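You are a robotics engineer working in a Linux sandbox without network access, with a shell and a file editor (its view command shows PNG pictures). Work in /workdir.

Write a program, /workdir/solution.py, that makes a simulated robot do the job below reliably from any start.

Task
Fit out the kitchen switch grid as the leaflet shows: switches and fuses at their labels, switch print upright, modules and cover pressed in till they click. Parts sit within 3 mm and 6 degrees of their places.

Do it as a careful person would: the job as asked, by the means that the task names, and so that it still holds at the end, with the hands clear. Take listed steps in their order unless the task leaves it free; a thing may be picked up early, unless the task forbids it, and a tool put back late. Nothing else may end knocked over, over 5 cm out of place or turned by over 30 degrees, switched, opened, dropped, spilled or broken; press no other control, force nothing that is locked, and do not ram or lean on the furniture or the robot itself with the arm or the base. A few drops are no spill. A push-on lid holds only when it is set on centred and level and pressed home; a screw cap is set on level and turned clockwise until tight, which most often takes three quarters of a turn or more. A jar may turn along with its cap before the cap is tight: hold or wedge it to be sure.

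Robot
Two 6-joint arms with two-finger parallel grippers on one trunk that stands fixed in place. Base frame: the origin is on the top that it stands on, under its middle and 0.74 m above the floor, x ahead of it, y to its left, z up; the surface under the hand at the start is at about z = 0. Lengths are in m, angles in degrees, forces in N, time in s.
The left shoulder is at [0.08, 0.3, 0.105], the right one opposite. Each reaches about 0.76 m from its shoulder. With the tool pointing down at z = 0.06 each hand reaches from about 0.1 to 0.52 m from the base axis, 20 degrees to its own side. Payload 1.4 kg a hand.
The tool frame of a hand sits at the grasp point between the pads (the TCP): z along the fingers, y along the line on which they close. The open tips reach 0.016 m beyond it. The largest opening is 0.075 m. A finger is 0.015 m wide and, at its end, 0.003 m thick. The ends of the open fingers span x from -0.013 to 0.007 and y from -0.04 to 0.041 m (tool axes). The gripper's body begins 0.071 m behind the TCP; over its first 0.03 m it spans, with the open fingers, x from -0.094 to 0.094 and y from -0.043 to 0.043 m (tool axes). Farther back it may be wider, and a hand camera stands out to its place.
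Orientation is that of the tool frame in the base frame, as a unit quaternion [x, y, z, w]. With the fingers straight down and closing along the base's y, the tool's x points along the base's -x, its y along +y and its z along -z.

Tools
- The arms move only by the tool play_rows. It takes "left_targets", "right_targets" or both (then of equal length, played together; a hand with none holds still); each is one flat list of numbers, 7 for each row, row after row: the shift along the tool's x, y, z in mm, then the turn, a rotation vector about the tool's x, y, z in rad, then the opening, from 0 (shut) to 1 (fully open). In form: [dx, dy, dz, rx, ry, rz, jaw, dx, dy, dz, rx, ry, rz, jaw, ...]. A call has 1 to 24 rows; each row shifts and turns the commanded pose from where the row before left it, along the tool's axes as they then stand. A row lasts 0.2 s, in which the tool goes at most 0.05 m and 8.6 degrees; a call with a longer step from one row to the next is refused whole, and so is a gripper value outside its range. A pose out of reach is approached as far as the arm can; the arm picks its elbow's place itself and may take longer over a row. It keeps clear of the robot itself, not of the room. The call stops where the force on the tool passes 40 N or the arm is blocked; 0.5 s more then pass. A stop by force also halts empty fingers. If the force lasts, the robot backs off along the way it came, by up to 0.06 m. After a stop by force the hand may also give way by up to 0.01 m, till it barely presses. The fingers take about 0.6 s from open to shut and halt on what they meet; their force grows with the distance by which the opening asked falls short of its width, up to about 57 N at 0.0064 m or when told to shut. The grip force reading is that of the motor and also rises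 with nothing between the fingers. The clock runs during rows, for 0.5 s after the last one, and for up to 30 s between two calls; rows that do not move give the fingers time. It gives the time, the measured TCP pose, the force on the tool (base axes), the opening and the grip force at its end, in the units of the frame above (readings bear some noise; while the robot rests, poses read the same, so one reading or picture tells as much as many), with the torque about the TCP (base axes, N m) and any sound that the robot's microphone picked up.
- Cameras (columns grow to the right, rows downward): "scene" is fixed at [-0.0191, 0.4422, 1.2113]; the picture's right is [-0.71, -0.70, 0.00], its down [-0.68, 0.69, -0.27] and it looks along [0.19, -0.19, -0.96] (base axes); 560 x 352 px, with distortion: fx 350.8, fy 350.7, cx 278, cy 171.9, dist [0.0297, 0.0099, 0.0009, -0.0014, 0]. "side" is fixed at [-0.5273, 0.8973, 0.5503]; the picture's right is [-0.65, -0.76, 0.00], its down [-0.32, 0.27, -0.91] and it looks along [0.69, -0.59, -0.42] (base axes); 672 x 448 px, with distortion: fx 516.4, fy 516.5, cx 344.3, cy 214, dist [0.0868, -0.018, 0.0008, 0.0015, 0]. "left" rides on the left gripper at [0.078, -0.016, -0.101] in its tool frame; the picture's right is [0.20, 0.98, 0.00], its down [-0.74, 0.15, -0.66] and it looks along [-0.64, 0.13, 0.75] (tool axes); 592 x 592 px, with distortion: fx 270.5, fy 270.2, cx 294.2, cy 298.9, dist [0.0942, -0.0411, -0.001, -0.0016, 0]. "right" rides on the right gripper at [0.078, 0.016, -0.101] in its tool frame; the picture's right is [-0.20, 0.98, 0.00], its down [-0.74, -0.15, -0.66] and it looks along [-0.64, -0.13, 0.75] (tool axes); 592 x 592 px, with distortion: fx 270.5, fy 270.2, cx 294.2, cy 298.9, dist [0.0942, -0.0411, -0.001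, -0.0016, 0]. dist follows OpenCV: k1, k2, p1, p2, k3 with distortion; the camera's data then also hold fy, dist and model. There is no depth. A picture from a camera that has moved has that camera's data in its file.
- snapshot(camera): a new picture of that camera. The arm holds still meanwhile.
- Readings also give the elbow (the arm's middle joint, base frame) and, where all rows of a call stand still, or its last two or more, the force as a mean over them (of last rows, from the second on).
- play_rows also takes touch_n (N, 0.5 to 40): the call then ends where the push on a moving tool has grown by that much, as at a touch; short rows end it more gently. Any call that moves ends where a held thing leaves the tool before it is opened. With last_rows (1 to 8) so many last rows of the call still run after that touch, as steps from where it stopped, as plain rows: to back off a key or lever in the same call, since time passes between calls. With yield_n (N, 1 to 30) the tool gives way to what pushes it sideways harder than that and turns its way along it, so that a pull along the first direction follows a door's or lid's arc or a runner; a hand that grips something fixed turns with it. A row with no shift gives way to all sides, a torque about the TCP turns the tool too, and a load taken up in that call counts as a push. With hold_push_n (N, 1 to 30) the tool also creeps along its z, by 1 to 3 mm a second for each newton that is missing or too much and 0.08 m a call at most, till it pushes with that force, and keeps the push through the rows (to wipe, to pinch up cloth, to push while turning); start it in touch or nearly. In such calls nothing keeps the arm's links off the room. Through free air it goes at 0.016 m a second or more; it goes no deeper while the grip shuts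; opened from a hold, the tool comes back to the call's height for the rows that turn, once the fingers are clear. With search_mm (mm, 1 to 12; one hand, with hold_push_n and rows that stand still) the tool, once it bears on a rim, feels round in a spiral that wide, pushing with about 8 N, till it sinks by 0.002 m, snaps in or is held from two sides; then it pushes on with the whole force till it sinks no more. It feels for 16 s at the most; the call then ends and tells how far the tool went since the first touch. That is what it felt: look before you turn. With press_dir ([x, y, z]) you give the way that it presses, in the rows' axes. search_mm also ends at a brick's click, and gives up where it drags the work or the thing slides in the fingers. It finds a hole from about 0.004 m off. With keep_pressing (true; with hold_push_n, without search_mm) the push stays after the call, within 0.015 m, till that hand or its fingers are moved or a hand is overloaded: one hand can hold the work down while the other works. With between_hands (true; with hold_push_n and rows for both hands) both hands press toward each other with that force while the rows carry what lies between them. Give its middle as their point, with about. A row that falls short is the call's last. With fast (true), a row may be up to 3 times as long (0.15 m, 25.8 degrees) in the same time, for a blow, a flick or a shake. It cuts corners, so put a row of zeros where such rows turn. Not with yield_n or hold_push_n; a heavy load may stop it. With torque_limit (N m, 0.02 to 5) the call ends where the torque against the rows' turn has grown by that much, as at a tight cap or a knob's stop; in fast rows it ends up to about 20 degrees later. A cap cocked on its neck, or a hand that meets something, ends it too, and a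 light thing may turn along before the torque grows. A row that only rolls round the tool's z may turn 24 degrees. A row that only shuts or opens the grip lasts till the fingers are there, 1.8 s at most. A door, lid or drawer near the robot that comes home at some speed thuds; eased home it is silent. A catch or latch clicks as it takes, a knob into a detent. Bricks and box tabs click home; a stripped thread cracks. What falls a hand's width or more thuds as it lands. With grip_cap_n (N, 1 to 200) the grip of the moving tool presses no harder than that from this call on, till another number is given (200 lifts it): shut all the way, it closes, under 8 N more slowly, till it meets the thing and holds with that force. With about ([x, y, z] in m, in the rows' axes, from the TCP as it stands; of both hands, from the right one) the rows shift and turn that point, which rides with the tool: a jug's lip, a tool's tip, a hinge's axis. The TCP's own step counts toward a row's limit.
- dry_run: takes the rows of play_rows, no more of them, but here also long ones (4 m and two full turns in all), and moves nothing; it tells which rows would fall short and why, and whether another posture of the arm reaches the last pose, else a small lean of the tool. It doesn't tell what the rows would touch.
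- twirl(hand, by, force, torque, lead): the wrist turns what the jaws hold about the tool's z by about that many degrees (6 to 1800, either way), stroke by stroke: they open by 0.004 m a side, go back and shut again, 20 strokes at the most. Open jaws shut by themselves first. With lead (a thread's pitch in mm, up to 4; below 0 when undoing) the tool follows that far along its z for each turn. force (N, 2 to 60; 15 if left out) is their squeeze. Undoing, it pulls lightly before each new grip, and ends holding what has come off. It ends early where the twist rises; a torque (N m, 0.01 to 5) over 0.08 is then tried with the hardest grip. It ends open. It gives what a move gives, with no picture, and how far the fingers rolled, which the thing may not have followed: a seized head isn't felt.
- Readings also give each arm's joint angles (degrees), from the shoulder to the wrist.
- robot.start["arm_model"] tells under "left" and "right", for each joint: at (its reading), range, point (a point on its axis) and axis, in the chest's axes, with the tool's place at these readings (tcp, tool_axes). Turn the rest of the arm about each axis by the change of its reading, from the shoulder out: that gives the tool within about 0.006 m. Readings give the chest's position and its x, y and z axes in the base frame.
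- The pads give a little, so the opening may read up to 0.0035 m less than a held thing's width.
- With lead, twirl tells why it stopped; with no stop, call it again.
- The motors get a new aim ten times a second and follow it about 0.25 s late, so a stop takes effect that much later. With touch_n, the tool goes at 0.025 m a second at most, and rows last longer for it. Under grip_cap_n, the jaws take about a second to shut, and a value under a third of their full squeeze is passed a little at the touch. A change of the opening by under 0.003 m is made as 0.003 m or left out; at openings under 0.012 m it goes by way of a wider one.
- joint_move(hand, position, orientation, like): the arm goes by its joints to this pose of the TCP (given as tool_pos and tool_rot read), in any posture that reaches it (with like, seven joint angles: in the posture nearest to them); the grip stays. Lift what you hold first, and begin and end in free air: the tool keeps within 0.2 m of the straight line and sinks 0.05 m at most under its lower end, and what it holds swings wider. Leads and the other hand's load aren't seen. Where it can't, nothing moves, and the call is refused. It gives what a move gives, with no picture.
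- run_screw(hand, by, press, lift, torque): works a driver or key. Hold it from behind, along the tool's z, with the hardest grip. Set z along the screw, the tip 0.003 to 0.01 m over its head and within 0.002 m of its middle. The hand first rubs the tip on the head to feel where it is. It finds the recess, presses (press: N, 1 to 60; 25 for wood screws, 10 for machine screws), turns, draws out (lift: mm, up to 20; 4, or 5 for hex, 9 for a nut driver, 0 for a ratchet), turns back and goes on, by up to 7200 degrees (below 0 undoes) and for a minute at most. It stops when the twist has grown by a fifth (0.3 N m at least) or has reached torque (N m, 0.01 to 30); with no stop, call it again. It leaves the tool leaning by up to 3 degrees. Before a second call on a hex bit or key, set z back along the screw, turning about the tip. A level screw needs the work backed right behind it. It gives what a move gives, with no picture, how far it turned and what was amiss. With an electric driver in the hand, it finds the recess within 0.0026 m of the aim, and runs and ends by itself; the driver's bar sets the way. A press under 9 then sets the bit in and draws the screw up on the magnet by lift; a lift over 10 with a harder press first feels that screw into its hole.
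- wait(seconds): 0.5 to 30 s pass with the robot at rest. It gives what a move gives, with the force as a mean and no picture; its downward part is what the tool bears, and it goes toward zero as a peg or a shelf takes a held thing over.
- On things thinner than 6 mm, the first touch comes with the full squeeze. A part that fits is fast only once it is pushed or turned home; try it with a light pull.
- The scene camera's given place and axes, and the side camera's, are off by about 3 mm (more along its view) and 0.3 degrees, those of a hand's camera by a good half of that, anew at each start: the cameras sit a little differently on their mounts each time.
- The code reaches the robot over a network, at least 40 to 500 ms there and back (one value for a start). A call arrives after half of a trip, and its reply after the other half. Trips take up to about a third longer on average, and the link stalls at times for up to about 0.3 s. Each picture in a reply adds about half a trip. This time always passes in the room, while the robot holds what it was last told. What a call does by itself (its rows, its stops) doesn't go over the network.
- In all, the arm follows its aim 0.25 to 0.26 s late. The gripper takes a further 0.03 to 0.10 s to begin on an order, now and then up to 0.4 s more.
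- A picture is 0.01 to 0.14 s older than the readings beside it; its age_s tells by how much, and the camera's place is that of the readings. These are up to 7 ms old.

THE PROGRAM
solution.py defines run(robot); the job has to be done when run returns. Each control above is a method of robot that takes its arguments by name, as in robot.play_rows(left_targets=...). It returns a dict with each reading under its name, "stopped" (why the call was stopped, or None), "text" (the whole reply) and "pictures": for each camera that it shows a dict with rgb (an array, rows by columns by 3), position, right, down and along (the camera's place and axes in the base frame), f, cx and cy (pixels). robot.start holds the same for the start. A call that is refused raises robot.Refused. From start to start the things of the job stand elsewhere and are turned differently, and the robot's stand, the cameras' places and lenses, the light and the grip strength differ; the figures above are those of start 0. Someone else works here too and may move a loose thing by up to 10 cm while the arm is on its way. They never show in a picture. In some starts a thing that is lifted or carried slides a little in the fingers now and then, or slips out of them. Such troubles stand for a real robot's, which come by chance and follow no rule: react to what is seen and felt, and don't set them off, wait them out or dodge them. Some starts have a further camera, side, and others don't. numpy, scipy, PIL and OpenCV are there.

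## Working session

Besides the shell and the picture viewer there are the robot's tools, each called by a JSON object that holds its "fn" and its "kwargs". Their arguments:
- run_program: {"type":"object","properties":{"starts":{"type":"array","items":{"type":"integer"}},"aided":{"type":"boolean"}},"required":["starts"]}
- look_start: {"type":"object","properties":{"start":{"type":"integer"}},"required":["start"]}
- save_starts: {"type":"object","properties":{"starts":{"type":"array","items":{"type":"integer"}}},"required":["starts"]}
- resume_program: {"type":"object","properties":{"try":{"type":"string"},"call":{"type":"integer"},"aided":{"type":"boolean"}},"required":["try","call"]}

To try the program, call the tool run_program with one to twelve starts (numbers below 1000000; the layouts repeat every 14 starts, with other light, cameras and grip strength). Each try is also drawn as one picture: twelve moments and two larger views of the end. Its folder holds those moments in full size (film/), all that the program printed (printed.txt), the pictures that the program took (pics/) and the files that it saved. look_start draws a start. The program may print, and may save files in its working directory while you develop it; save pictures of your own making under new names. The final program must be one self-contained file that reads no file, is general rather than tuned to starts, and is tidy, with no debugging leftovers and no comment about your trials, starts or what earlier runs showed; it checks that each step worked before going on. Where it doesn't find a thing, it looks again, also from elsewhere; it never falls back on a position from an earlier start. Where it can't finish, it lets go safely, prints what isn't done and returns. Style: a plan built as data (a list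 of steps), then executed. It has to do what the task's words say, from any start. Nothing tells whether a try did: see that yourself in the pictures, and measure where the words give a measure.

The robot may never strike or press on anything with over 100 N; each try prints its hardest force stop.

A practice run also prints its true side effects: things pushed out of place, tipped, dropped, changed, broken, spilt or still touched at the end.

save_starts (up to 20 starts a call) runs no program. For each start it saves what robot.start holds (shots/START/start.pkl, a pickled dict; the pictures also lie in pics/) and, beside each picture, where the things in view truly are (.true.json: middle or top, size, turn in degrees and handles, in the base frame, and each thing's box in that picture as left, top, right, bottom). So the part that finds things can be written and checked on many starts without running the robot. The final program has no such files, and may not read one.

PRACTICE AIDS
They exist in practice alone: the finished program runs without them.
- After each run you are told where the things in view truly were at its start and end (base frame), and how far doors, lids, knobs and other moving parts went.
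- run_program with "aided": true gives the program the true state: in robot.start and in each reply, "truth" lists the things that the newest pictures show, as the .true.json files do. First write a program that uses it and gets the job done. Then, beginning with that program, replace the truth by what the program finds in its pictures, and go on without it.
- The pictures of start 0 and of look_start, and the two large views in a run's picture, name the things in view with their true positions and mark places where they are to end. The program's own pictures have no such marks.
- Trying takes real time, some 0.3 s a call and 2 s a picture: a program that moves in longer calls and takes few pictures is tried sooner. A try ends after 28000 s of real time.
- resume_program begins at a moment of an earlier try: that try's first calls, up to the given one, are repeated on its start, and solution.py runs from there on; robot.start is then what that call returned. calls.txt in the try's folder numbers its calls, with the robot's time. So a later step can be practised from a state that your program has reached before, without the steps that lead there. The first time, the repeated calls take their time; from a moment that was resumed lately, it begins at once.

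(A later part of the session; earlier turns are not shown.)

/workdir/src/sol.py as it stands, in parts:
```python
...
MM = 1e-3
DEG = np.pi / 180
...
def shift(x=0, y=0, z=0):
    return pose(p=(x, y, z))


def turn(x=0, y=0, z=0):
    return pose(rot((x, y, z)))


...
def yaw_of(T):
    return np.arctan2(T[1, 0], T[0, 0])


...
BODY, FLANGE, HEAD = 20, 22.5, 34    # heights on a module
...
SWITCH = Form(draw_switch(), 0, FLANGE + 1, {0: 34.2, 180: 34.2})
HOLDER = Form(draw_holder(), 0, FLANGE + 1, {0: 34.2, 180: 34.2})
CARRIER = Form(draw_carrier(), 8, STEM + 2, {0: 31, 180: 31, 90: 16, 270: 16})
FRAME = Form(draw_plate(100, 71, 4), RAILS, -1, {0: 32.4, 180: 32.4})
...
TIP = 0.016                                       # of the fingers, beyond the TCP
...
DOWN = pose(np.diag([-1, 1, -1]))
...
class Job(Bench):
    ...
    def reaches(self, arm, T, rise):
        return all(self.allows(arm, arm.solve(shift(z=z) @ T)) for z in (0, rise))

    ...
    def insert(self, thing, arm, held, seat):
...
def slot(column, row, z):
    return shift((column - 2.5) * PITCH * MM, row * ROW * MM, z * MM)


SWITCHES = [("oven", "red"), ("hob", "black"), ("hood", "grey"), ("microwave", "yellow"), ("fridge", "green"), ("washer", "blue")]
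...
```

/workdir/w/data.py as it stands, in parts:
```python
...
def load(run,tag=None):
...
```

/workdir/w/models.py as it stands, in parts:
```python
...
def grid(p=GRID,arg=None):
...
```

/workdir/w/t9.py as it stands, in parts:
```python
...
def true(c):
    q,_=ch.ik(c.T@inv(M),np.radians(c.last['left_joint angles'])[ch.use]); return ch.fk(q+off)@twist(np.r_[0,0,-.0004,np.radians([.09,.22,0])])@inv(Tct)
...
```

```bash
cd /workdir; ls runs; cat runs/009*/log.txt | cut -c1-220; ls runs/009*/ runs/009*/film
```

```text
002_start3
003_start0
004_start0
005_start0
006_start0
007_start0
008_start0
009_start0
[0] === step 0 t 0 real 0
[5]   measure grid 5 0.72 [-7.2   8.96  3.37 -1.94  2.13 -0.42] 
[7]   measure grid 7 0.72 [ 1.12 -0.05  0.71 -0.14 -0.11 -0.23] 
[9]   measure grid 9 0.71 [-3.32 -1.31 -0.26 -0.13 -0.04  0.18] 
[11]   measure grid 11 0.73 [-2.06 -2.84 -1.51 -0.25 -0.13  0.16] 
[14]   measure grid 14 0.73 [ 2.41 -1.39  0.29  0.06  0.07 -0.31] 
[16]   measure grid 16 0.68 [-1.11 -3.01 -0.91  0.06  0.22 -0.27] 
[16] errors [-0.45 -2.71  2.52 -2.22 -1.98 -0.04  0.    0.06 -0.01 -1.33 -1.55 -0.  ] grid [265.41 295.24  44.53] -91.8
[16] === step 1 t 41.7 real 30
[19] recognise oven switch [0.4  0.42 0.03] [0.85, 0.86, 0.72] [0.48, 0.45, 0.48, 0.45, 0.24, 0.23]
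[19]   measure part 19 0.47 [0.13 0.05 1.33 0.15 0.58 0.04] ('at', array([412.54, 417.93,   0.1 ]), np.float64(-104.2))
[19] oven switch [0.41 0.42 0.  ] -104.2207 left [[1.0, -0.0, 0.0], [-0.0, -1.0, 0.0], [0.0, 0.0, -1.0]]
[21]   measure part 21 0.55 [ 0.36 -4.29  1.95 -0.17  0.14 -0.28] ('at', array([408.98, 418.  ,   0.6 ]), np.float64(-104.6))
[21] pick 0.005 0.7416
[25] opening 0.033 [ 0.6 -0.6  2.1]
[27] in hand 0.55 [ 0.54 -1.12 -0.99  0.71 -0.42 -0.25] 0.033
[29] in hand 0.56 [ 0.19 -0.09 -0.24  0.28  0.01 -0.09] 0.033
[29]   measure grid 29 0.73 [ 1.22 -0.51  0.19  0.06 -0.35 -0.06] 
[29] miss [-1.82  0.75 42.55  0.4   0.74  0.24]
[34] in hand 0.58 [ 0.02 -0.08  0.02  0.3   0.12  0.11] 0.033
[34]   measure grid 34 0.73 [ 0.19 -0.66  0.95 -0.04 -0.29  0.1 ] 
[34] miss [-0.12  1.77 24.42  0.43 -0.07 -0.11]
[38] in hand 0.58 [ 0.11  0.01 -0.17 -0.02 -0.06  0.05] 0.033
[38]   measure grid 38 0.74 [ 0.38 -0.59  0.11 -0.05 -0.18 -0.05] 
[38] miss [-0.29  0.61 24.14 -0.23  0.01  0.1 ]
[42]     [ 0.51  0.01 24.87 -0.    0.1  -0.18] [-2.7  0.2 -0.9] 0.033 
[43]     [-0.41 -0.04 17.16  0.29  0.23  0.01] [-0.1  1.   3.4] 0.033 
[44]     [-1.09  0.02  7.2   0.64  0.16  0.22] [-0.4 -0.2  4.9] 0.033 
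[45]     [-1.84 -0.54  4.55  0.43  0.43  0.15] [-0.5 -0.4 12.4] 0.033 
[46]     [-1.96 -1.09  0.02  0.3   0.48  0.15] [ 0.3  0.4 15.4] 0.033 snap
[47]     [-1.2  -0.9   0.48  0.4   0.06  0.33] [-0.7 -0.6  1.4] 0.033 
[50]   measure grid 50 0.67 [ 0.38 -0.57  0.71 -0.05 -0.19 -0.01] 
[50] errors [-0.59 -2.97  2.36 -2.41 -1.83  0.32  0.    0.15  0.01 -1.16 -1.41  0.  ] grid [265.89 294.57  44.29] -91.6
[50] === step 2 t 90.5 real 74
[52] recognise hob switch [0.13 0.48 0.03] [0.7, 0.69, 0.66] [0.58, 0.55, 0.57, 0.55, 0.33, 0.31]
[52]   measure part 52 0.55 [ 0.01  0.45  0.   -0.32  0.36 -0.41] ('at', array([134.65, 479.18,  -0.02]), np.float64(-72.1))
[52] hob switch [ 0.13  0.48 -0.  ] -72.0788 left [[1.0, -0.0, 0.0], [-0.0, -1.0, 0.0], [0.0, 0.0, -1.0]]
[54]   measure part 54 0.59 [-1.79 -1.48 -0.12 -0.11  0.66  0.6 ] ('at', array([132.93, 480.27,  -0.08]), np.float64(-71.5))
[54] pick 0.0023 0.9942
[58] opening 0.033 [ 0.1 -0.7  1.9]
[60] in hand 0.61 [ 1.06 -1.02 -1.33  0.07 -0.86 -0.08] 0.033
[62] in hand 0.54 [ 0.1  -0.11 -0.07  0.2   0.14  0.22] 0.033
[62]   measure grid 62 0.73 [-0.59  0.4  -0.41  0.15 -0.17  0.03] 
[62] miss [-1.01 -0.82 42.61 -0.2  -0.05 -0.05]
[66] in hand 0.56 [ 0.    0.04  0.02 -0.04 -0.02 -0.02] 0.033
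[66]   measure grid 66 0.73 [-0.03  0.07 -0.15  0.16 -0.18 -0.07] 
[66] miss [-0.01  0.9  22.92 -0.13 -0.02  0.16]
[67]     [-0.48 -0.09 23.19 -0.1  -0.03 -0.05] [ 1.   0.1 -0.4] 0.033 
[68]     [ 0.18  0.14 16.88  0.08  0.11 -0.19] [0.9 1.1 4.3] 0.033 
[69]     [-0.78 -0.28  5.99  0.38  0.35 -0.15] [-0.2  0.9  5.6] 0.033 
[70]     [-1.91 -0.98  3.63  0.13  0.68 -0.18] [-0.1  0.9 11.2] 0.033 
[71]     [-1.9  -1.15  2.79  0.06  0.67 -0.07] [ 0.3  0.9 19.5] 0.033 
[72] STOPPED stopped in row 1 (left hand): the force on the tool passed its limit at 40 N (the readings are from after the stop); the commanded pose is now the measured one
[72] Traceback (most recent call last):
  File "/workdir/src/harness.py", line 60, in run
    else: step(job,*args)
          ~~~~^^^^^^^^^^^
  File "/workdir/src/sol.py", line 1096, in fit
    (self.lay if thing.form.rest == RAILS else self.insert)(thing, arm, held, seat)
    ~~~~~~~~~~~~~~~~~~~~~~~~~~~~~~~~~~~~~~~~~~~~~~~~~~~~~~~^^^^^^^^^^^^^^^^^^^^^^^^
  File "/workdir/src/sol.py", line 1083, in insert
    arm.follow([arm.goal], [arm.links.torques(arm.goal, move(home, (0, 0, TIP)), np.array([0, 0, -force]))]); state()
    ~~~~~~~~~~^^^^^^^^^^^^^^^^^^^^^^^^^^^^^^^^^^^^^^^^^^^^^^^^^^^^^^^^^^^^^^^^^^^^^^^^^^^^^^^^^^^^^^^^^^^^^^
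  File "/workdir/src/sol.py", line 712, in follow
    self.play(aims)
    ~~~~~~~~~^^^^^^
  File "/workdir/src/sol.py", line 702, in play
    raise Trouble(reply["stopped"] or "the arm fell short")
sol.Trouble: stopped in row 1 (left hand): the force on the tool passed its limit at 40 N (the readings are from after the stop); the commanded pose is now the measured one

[72] end t 124.7 real 104 cpu 9
runs/009_start0/:
calls.txt
ck00_0.pkl
ck01_16.pkl
ck02_50.pkl
film
film.png
log.pkl
log.txt
pics
printed.txt
solution.py

runs/009_start0/film:
00_0s.png
01_11s.png
02_25s.png
03_31s.png
04_42s.png
05_56s.png
06_68s.png
07_78s.png
08_91s.png
09_99s.png
10_112s.png
11_125s.png
```

View /workdir/start0/pics/000_scene.png

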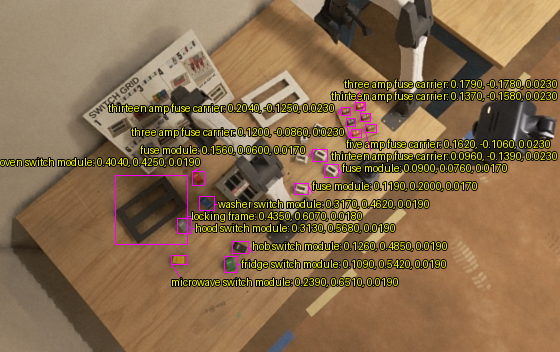

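```bash
cd /workdir; python w/ov.py 9 62,66,38,50 2 2 100,40,500,340; python - <<'E'
import pickle
L=pickle.load(open('/workdir/runs/009_start0/log.pkl','rb'))
for c in L['calls'][-4:]:
    print(c[0],len(c[1].get('left_targets',[]))//7, c[2]['text'][:900]); print()
E
```

```text
play_rows 4 t: 121.1
left_tool_pos: [0.2979, 0.3438, 0.0684]
left_tool_rot: [-0.698, 0.716, 0.022, -0.009]
left_contact_force: [-0.2, 0.9, 5.6]
left_wrist_torque: [0.01, 0.05, 0.02]
left_opening: 0.033
left_finger_force: 57.1
left_joint angles: [-19.0, -0.4, 0.0, 117.9, 64.6, 91.8, 69.6]
left_elbow: [0.077, 0.306, 0.3691]
right_tool_pos: [0.4222, -0.3924, 0.2988]
right_tool_rot: [0.109, 0.859, -0.063, 0.497]
right_contact_force: [-0.7, 0.3, 0.5]
right_wrist_torque: [-0.01, -0.01, 0.0]
right_opening: 0.075
right_finger_force: 0.1
right_joint angles: [-14.2, -14.5, 0.0, 95.9, 38.5, 90.3, 0.1]
right_elbow: [0.0151, -0.289, 0.361]
left joints allow a turn about the tool's z of: [200.0, -40.0]
chest position: [0.0, 0.0001, 0.1051]
chest axes: [[1.0, 0.0, 0.0001], [0.0, 1.0, 0.0001], [-0.0001, -0.0001, 1.0]]

play_rows 1 t: 122.1
left_tool_pos: [0.2974, 0.3447, 0.0661]
left_tool_rot: [-0.698, 0.716, 0.025, -0.009]
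left_contact_force: [-0.1, 0.9, 11.2]
left_wrist_torque: [-0.03, 0.03, -0.03]
left_opening: 0.033
left_finger_force: 57.3
left_joint angles: [-19.0, -0.2, 0.0, 118.2, 64.2, 92.2, 69.6]
left_elbow: [0.0782, 0.3061, 0.3688]
right_tool_pos: [0.4222, -0.3924, 0.2988]
right_tool_rot: [0.109, 0.859, -0.063, 0.497]
right_contact_force: [-0.2, 0.3, -0.2]
right_wrist_torque: [0.0, 0.07, 0.01]
right_opening: 0.075
right_finger_force: 0.0
right_joint angles: [-14.2, -14.5, 0.0, 95.9, 38.5, 90.3, 0.1]
right_elbow: [0.0151, -0.289, 0.361]
left joints allow a turn about the tool's z of: [200.0, -40.0]
chest position: [0.0, 0.0001, 0.1051]
chest axes: [[1.0, 0.0, 0.0001], [0.0, 1.0, 0.0001], [-0.0001, -0.0001, 1.0]]

play_rows 1 t: 123.1
left_tool_pos: [0.2973, 0.3447, 0.0652]
left_tool_rot: [-0.698, 0.715, 0.026, -0.009]
left_contact_force: [0.3, 0.9, 19.5]
left_wrist_torque: [0.07, -0.01, -0.02]
left_opening: 0.033
left_finger_force: 57.0
left_joint angles: [-19.0, -0.2, 0.0, 118.3, 64.1, 92.2, 69.7]
left_elbow: [0.0782, 0.3061, 0.3688]
right_tool_pos: [0.4222, -0.3923, 0.2988]
right_tool_rot: [0.109, 0.859, -0.063, 0.497]
right_contact_force: [-0.1, 0.5, 0.6]
right_wrist_torque: [-0.01, -0.01, 0.0]
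right_opening: 0.075
right_finger_force: 0.1
right_joint angles: [-14.2, -14.5, 0.0, 95.9, 38.5, 90.3, 0.1]
right_elbow: [0.0151, -0.289, 0.361]
left joints allow a turn about the tool's z of: [200.0, -40.0]
chest position: [0.0, 0.0001, 0.1051]
chest axes: [[1.0, 0.0, 0.0002], [0.0, 1.0, 0.0002], [-0.0002, -0.0002, 1.0]]

play_rows 1 t: 124.7
left_tool_pos: [0.2974, 0.3439, 0.0653]
left_tool_rot: [-0.703, 0.711, 0.025, -0.012]
left_contact_force: [-0.2, 0.6, 2.6]
left_wrist_torque: [-0.01, -0.02, 0.01]
left_opening: 0.033
left_finger_force: 57.3
left_joint angles: [-19.0, -0.1, 0.0, 118.3, 64.2, 92.0, 70.4]
left_elbow: [0.0782, 0.3061, 0.3688]
right_tool_pos: [0.4222, -0.3924, 0.2987]
right_tool_rot: [0.109, 0.859, -0.064, 0.497]
right_contact_force: [0.1, 1.2, 0.2]
right_wrist_torque: [0.0, 0.05, -0.02]
right_opening: 0.075
right_finger_force: 0.0
right_joint angles: [-14.2, -14.5, 0.0, 95.9, 38.5, 90.3, 0.1]
right_elbow: [0.0151, -0.289, 0.361]
left joints allow a turn about the tool's z of: [200.0, -40.0]
chest position: [0.0, 0.0001, 0.1051]
chest axes: [[1.0, 0.0, 0.0], [0.0, 1.0, 0.0], [0.0, 0.0, 1.0]]
stops so far: 1, the hardest at 40 N
stopped in row 1 (left hand): the force on the tool passed its limit at 4
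```

View /workdir/w/a.png

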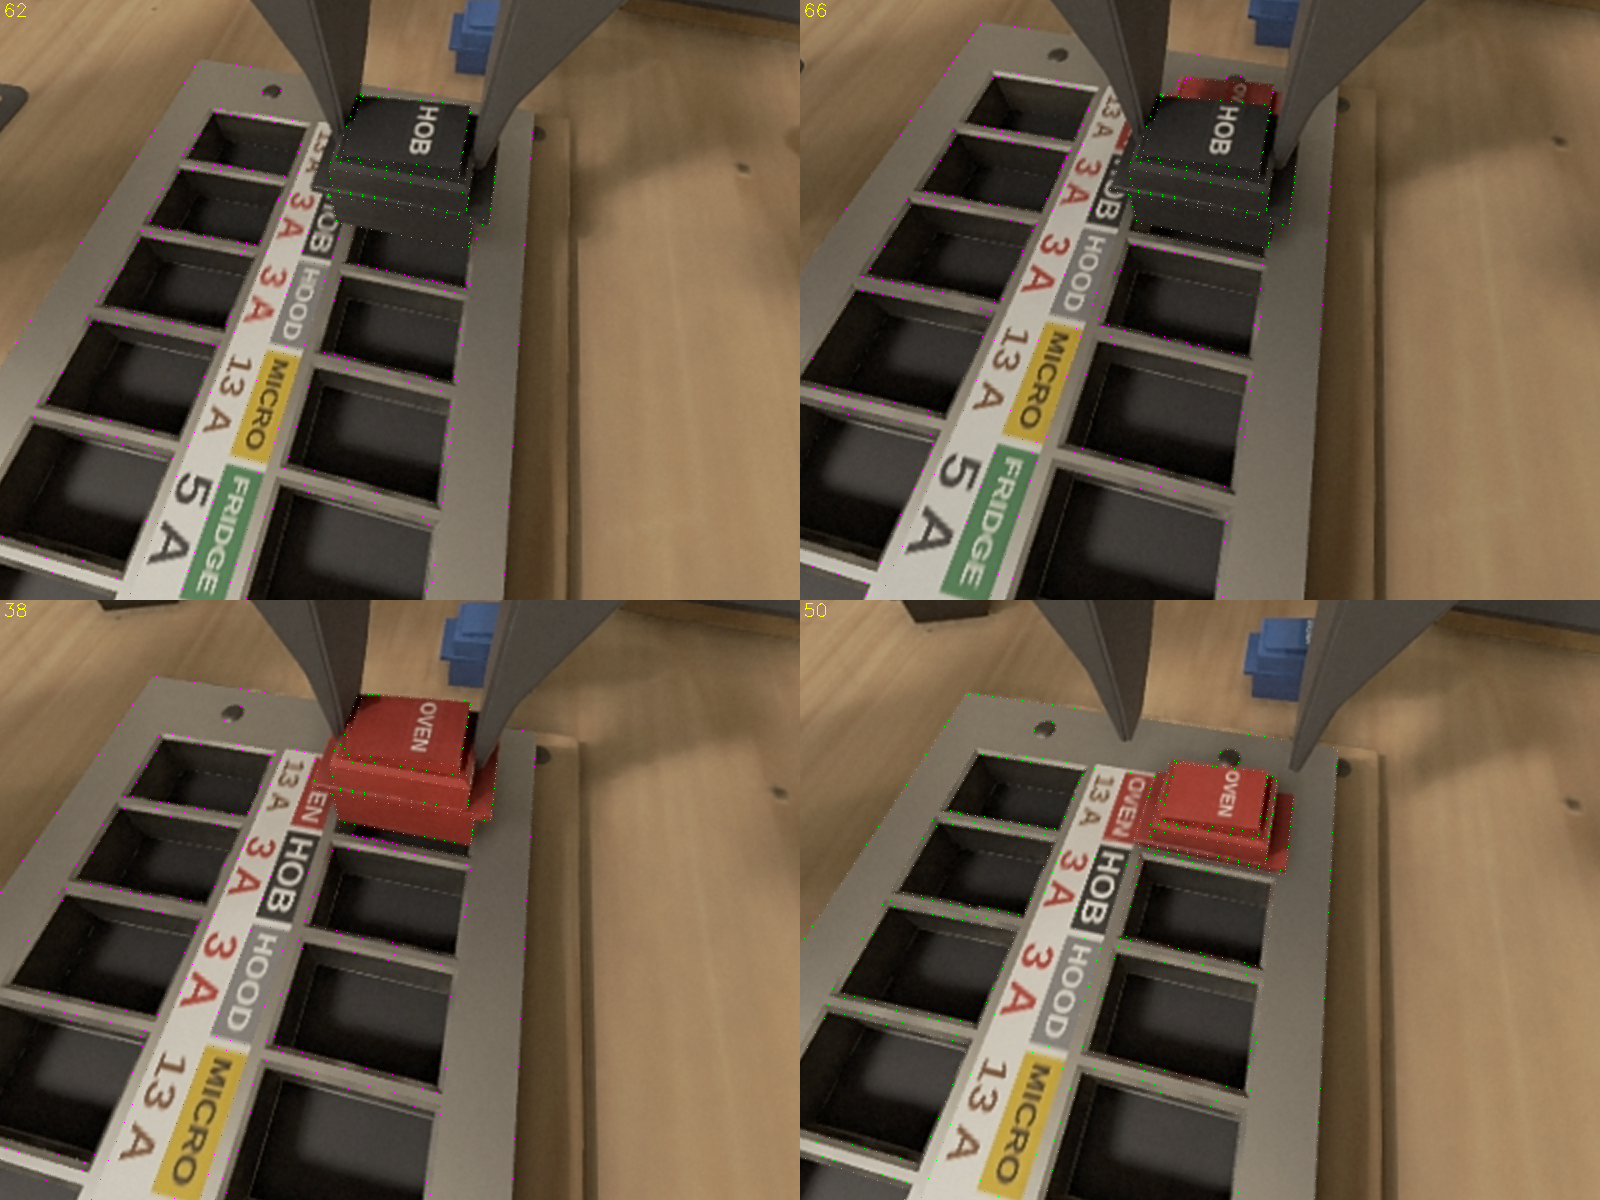

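View /workdir/runs/009_start0/film.png

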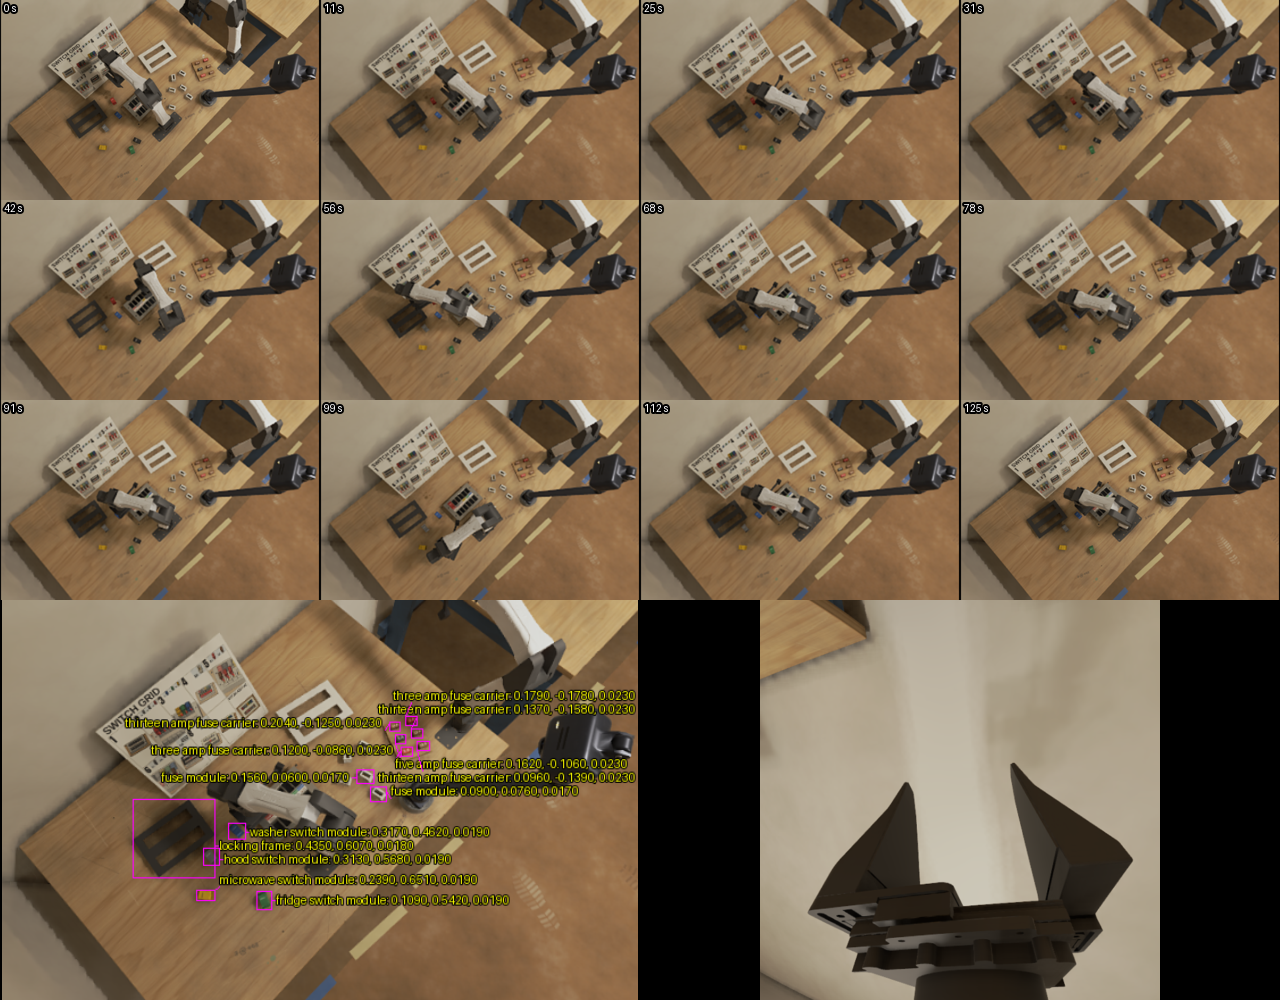

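```bash
cd /workdir; ls shots/0 shots/0/pics; python - <<'E'
import json,pickle,numpy as np
t=json.load(open('/workdir/shots/0/pics/000_scene.true.json')) if True else None
print(json.dumps(t)[:900])
s=pickle.load(open('/workdir/shots/0/start.pkl','rb'))
print(s['arm_model']['left']['range'])
g=pickle.load(open('/workdir/w/grids.pkl','rb')); print(type(g), g[0] if not isinstance(g,dict) else list(g.items())[0])
E
```

```text
shots/0:
pics
start.pkl

shots/0/pics:
000_left.json
000_left.png
000_left.true.json
000_right.json
000_right.png
000_right.true.json
000_scene.json
000_scene.png
000_scene.true.json
000_side.json
000_side.png
000_side.true.json
{"time_s": 0.0, "things": [{"name": "thirteen amp fuse carrier", "centre": [0.137, -0.158, 0.023], "size": [0.016, 0.031, 0.03], "yaw": 155.0, "tilt": 0, "foot_top_z": [0.008, 0.038], "box": [360, 113, 370, 121]}, {"name": "three amp fuse carrier", "centre": [0.12, -0.086, 0.023], "size": [0.016, 0.031, 0.03], "yaw": 155.0, "tilt": 0, "foot_top_z": [0.008, 0.038], "box": [351, 129, 361, 137]}, {"name": "three amp fuse carrier", "centre": [0.179, -0.178, 0.023], "size": [0.016, 0.031, 0.03], "yaw": 155.0, "tilt": 0, "foot_top_z": [0.008, 0.038], "box": [355, 102, 365, 110]}, {"name": "thirteen amp fuse carrier", "centre": [0.204, -0.125, 0.023], "size": [0.016, 0.031, 0.03], "yaw": 155.0, "tilt": 0, "foot_top_z": [0.008, 0.038], "box": [341, 107, 350, 115]}, {"name": "five amp fuse carrier", "centre": [0.162, -0.106, 0.023], "size": [0.016, 0.031, 0.03], "yaw": 155.0, "tilt": 0, "foot_top
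[[-148.0, 173.0], [-88.0, 118.0], [0.0, 0.0], [2.0, 175.0], [-88.0, 88.0], [2.0, 178.0], [-118.0, 118.0]]
<class 'dict'> (0, array([[-6.48887384e-03,  9.99977859e-01,  1.47529407e-03,
         2.59388672e-01],
       [-9.99978835e-01, -6.48956320e-03,  4.62959108e-04,
         2.97593932e-01],
       [ 4.72522871e-04, -1.47225877e-03,  9.99998805e-01,
         4.19182930e-02],
       [ 0.00000000e+00,  0.00000000e+00,  0.00000000e+00,
         1.00000000e+00]]))
```

```bash
cd /workdir; cat > w/t20.py <<'E'
import sys,json,pickle,glob; sys.path.insert(0,'/workdir/src')
from sol import *
G=pickle.load(open('/workdir/w/grids.pkl','rb'))
class R: pass
def truth(k):
    out={}
    for f in glob.glob(f'/workdir/shots/{k}/pics/*.true.json'):
        for t in json.load(open(f))['things']: out[t['name'],tuple(np.round(t['centre'],2))]=t
    return list(out.values())
def gr(form,angles,leans):
    for a in angles:
        for lean in leans:
            yield a,lean,turn(z=a*DEG)@shift(z=(form.tips+6*abs(np.sin(lean*DEG)))*MM)@DOWN@turn(y=lean*DEG)@shift(z=-TIP)
for k in range(14):
    r=R(); r.start=pickle.load(open(f'/workdir/shots/{k}/start.pkl','rb')); job=Job(r)
    W=G[k]; W=W if np.sin(yaw_of(W))<0 else W@turn(z=np.pi); job.grid=shift(*W[:2,3],.044)@turn(z=yaw_of(W))
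    line=[]
    for t in truth(k):
        n=t['name']
        if 'switch' in n:
            col=[i for i,(a,b) in enumerate(SWITCHES) if n.startswith(a)][0]; form=SWITCH; seats=[[slot(col,1,-BODY)]]
        elif 'carrier' in n: form=CARRIER; seats=[[slot(c,-1,-6)@turn(z=a) for a in (0,np.pi)] for c in (0,5)]
        elif 'fuse module' in n: form=HOLDER; seats=[[slot(c,-1,-BODY)@turn(z=a) for a in (0,np.pi)] for c in (0,5)]
        elif 'frame' in n: form=FRAME; seats=[[shift(z=.027)@turn(z=a) for a in (0,np.pi)]]
        else: print(n); continue
        P=shift(*t['centre'][:2],form.rest*MM)@turn(z=t['yaw']*DEG)
        res=''
        for ss in seats:
            best=None
            for ai,arm in enumerate(job.arms):
                for a,lean,g in gr(form,form.widths,(0,10,-10,20,-20,30,-30)):
                    if job.reaches(arm,P@g,.04) and any(job.reaches(arm,job.grid@s@g,.04) for s in ss):
                        c=(abs(lean)+(a%180>0)*5+(arm is not min(job.arms,key=lambda arm: np.linalg.norm(arm.links.base-W[:3,3])))*25,'LR'[ai]+(str(lean) if lean else '')+('s' if a%180 else ''))
                        best=c if best is None or c<best else best
            res+=(best[1] if best else '--')+'/'
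        line.append(n[:4]+':'+res[:-1])
    print(k,job.grid[:2,3].round(2),' '.join(sorted(line)))
E
python w/t20.py
```

```text
0 [0.26 0.3 ] five:L/L frid:L fuse:--/R-30 fuse:L/L fuse:L/L hob :L hood:L lock:L-10 micr:L oven:L thir:L-10/L-10 thir:L-10/L-10 thir:L/L thre:L-20/L-20 thre:L/L wash:L
1 [0.27 0.3 ] five:L/L frid:L fuse:L/L fuse:L/L fuse:L/L hob :L hood:L lock:L micr:L oven:L thir:L/L thir:L10/L10 thir:L10/L10 thre:L/L thre:L/L wash:L
2 [0.27 0.2 ] five:L20/L20 frid:L fuse:L/L fuse:L/L fuse:L/L hob :L hood:L lock:L micr:L oven:L thir:--/L-30s thir:--/L-30s thir:L20/L20 thre:--/L-30s thre:L-10s/L-10s wash:L
3 [ 0.26 -0.  ] five:Rs/R frid:R-20 fuse:R/R fuse:R/R fuse:R/R hob :R-20 hood:L lock:L micr:-- oven:L thir:Rs/R thir:Rs/R thir:Rs/R thre:Rs/R thre:Rs/R wash:R-20
4 [ 0.27 -0.18] five:R/R frid:R fuse:--/-- fuse:R/R fuse:R30/R20 hob :R hood:R-10 lock:R-30 micr:R-10 oven:R thir:R/R thir:R/R thir:R/R thre:R/R thre:R/R wash:R
5 [0.27 0.3 ] five:L/L frid:L fuse:L-10/L-10 fuse:L/L fuse:L/L hob :L hood:L lock:L-10 micr:L oven:L thir:L-10/L-10 thir:L-10/L-10 thir:L/L thre:L-20/L-20 thre:L/L wash:L
6 [ 0.26 -0.2 ] five:R/R frid:R fuse:R/R fuse:R/R fuse:R20/R20 hob :R hood:R-20 lock:R-20 micr:R oven:R-10 thir:R/R thir:R/R thir:R/R thre:R/R thre:R/R wash:R
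7 [0.26 0.3 ] five:L/L frid:L fuse:L-10/L-10 fuse:L/L fuse:L20/L20 hob :L hood:L-10 lock:L micr:L oven:L thir:L-10/L-10 thir:L/L thir:L10/L10 thre:L/L thre:L10/L10 wash:L
8 [ 0.27 -0.2 ] five:R/R frid:R fuse:R/R fuse:R/R fuse:R20/R20 hob :R hood:R-10 lock:L-30 micr:R-20 oven:R thir:R/R thir:R/R thir:R/R thre:R/R thre:R/R wash:R
9 [0.25 0.19] five:L30/L30 frid:L fuse:L-10/L-10 fuse:L/L fuse:L/L hob :L hood:L lock:L micr:L oven:L thir:--/R-10 thir:--/R10s thir:--/R10s thre:--/L-30s thre:--/R-10 wash:L
10 [0.26 0.31] five:L/L frid:L fuse:L/L fuse:L/L fuse:L/L hob :L hood:L-10 lock:L-20 micr:L oven:L thir:L/L thir:L/L thir:L/L thre:L/L thre:L/L wash:L
11 [0.27 0.29] five:L/L frid:L fuse:L/L fuse:L/L fuse:L/L hob :L hood:L lock:L micr:L oven:L thir:L-10s/L-10s thir:L/L thir:L20/L20 thre:L/L thre:L20/L20 wash:L
12 [0.27 0.31] five:L/L frid:L20 fuse:L/L fuse:L/L fuse:L/L hob :L hood:L lock:-- micr:L oven:L thir:L-10/L-10 thir:L/L thir:L10/L10 thre:L/L thre:L10/L10 wash:L
13 [0.26 0.3 ] five:L/L frid:L fuse:L/L fuse:L/L fuse:L/L hob :L hood:L lock:L-10 micr:L oven:L thir:L-10/L-10 thir:L/L thir:L10/L10 thre:L/L thre:L10/L10 wash:L
```

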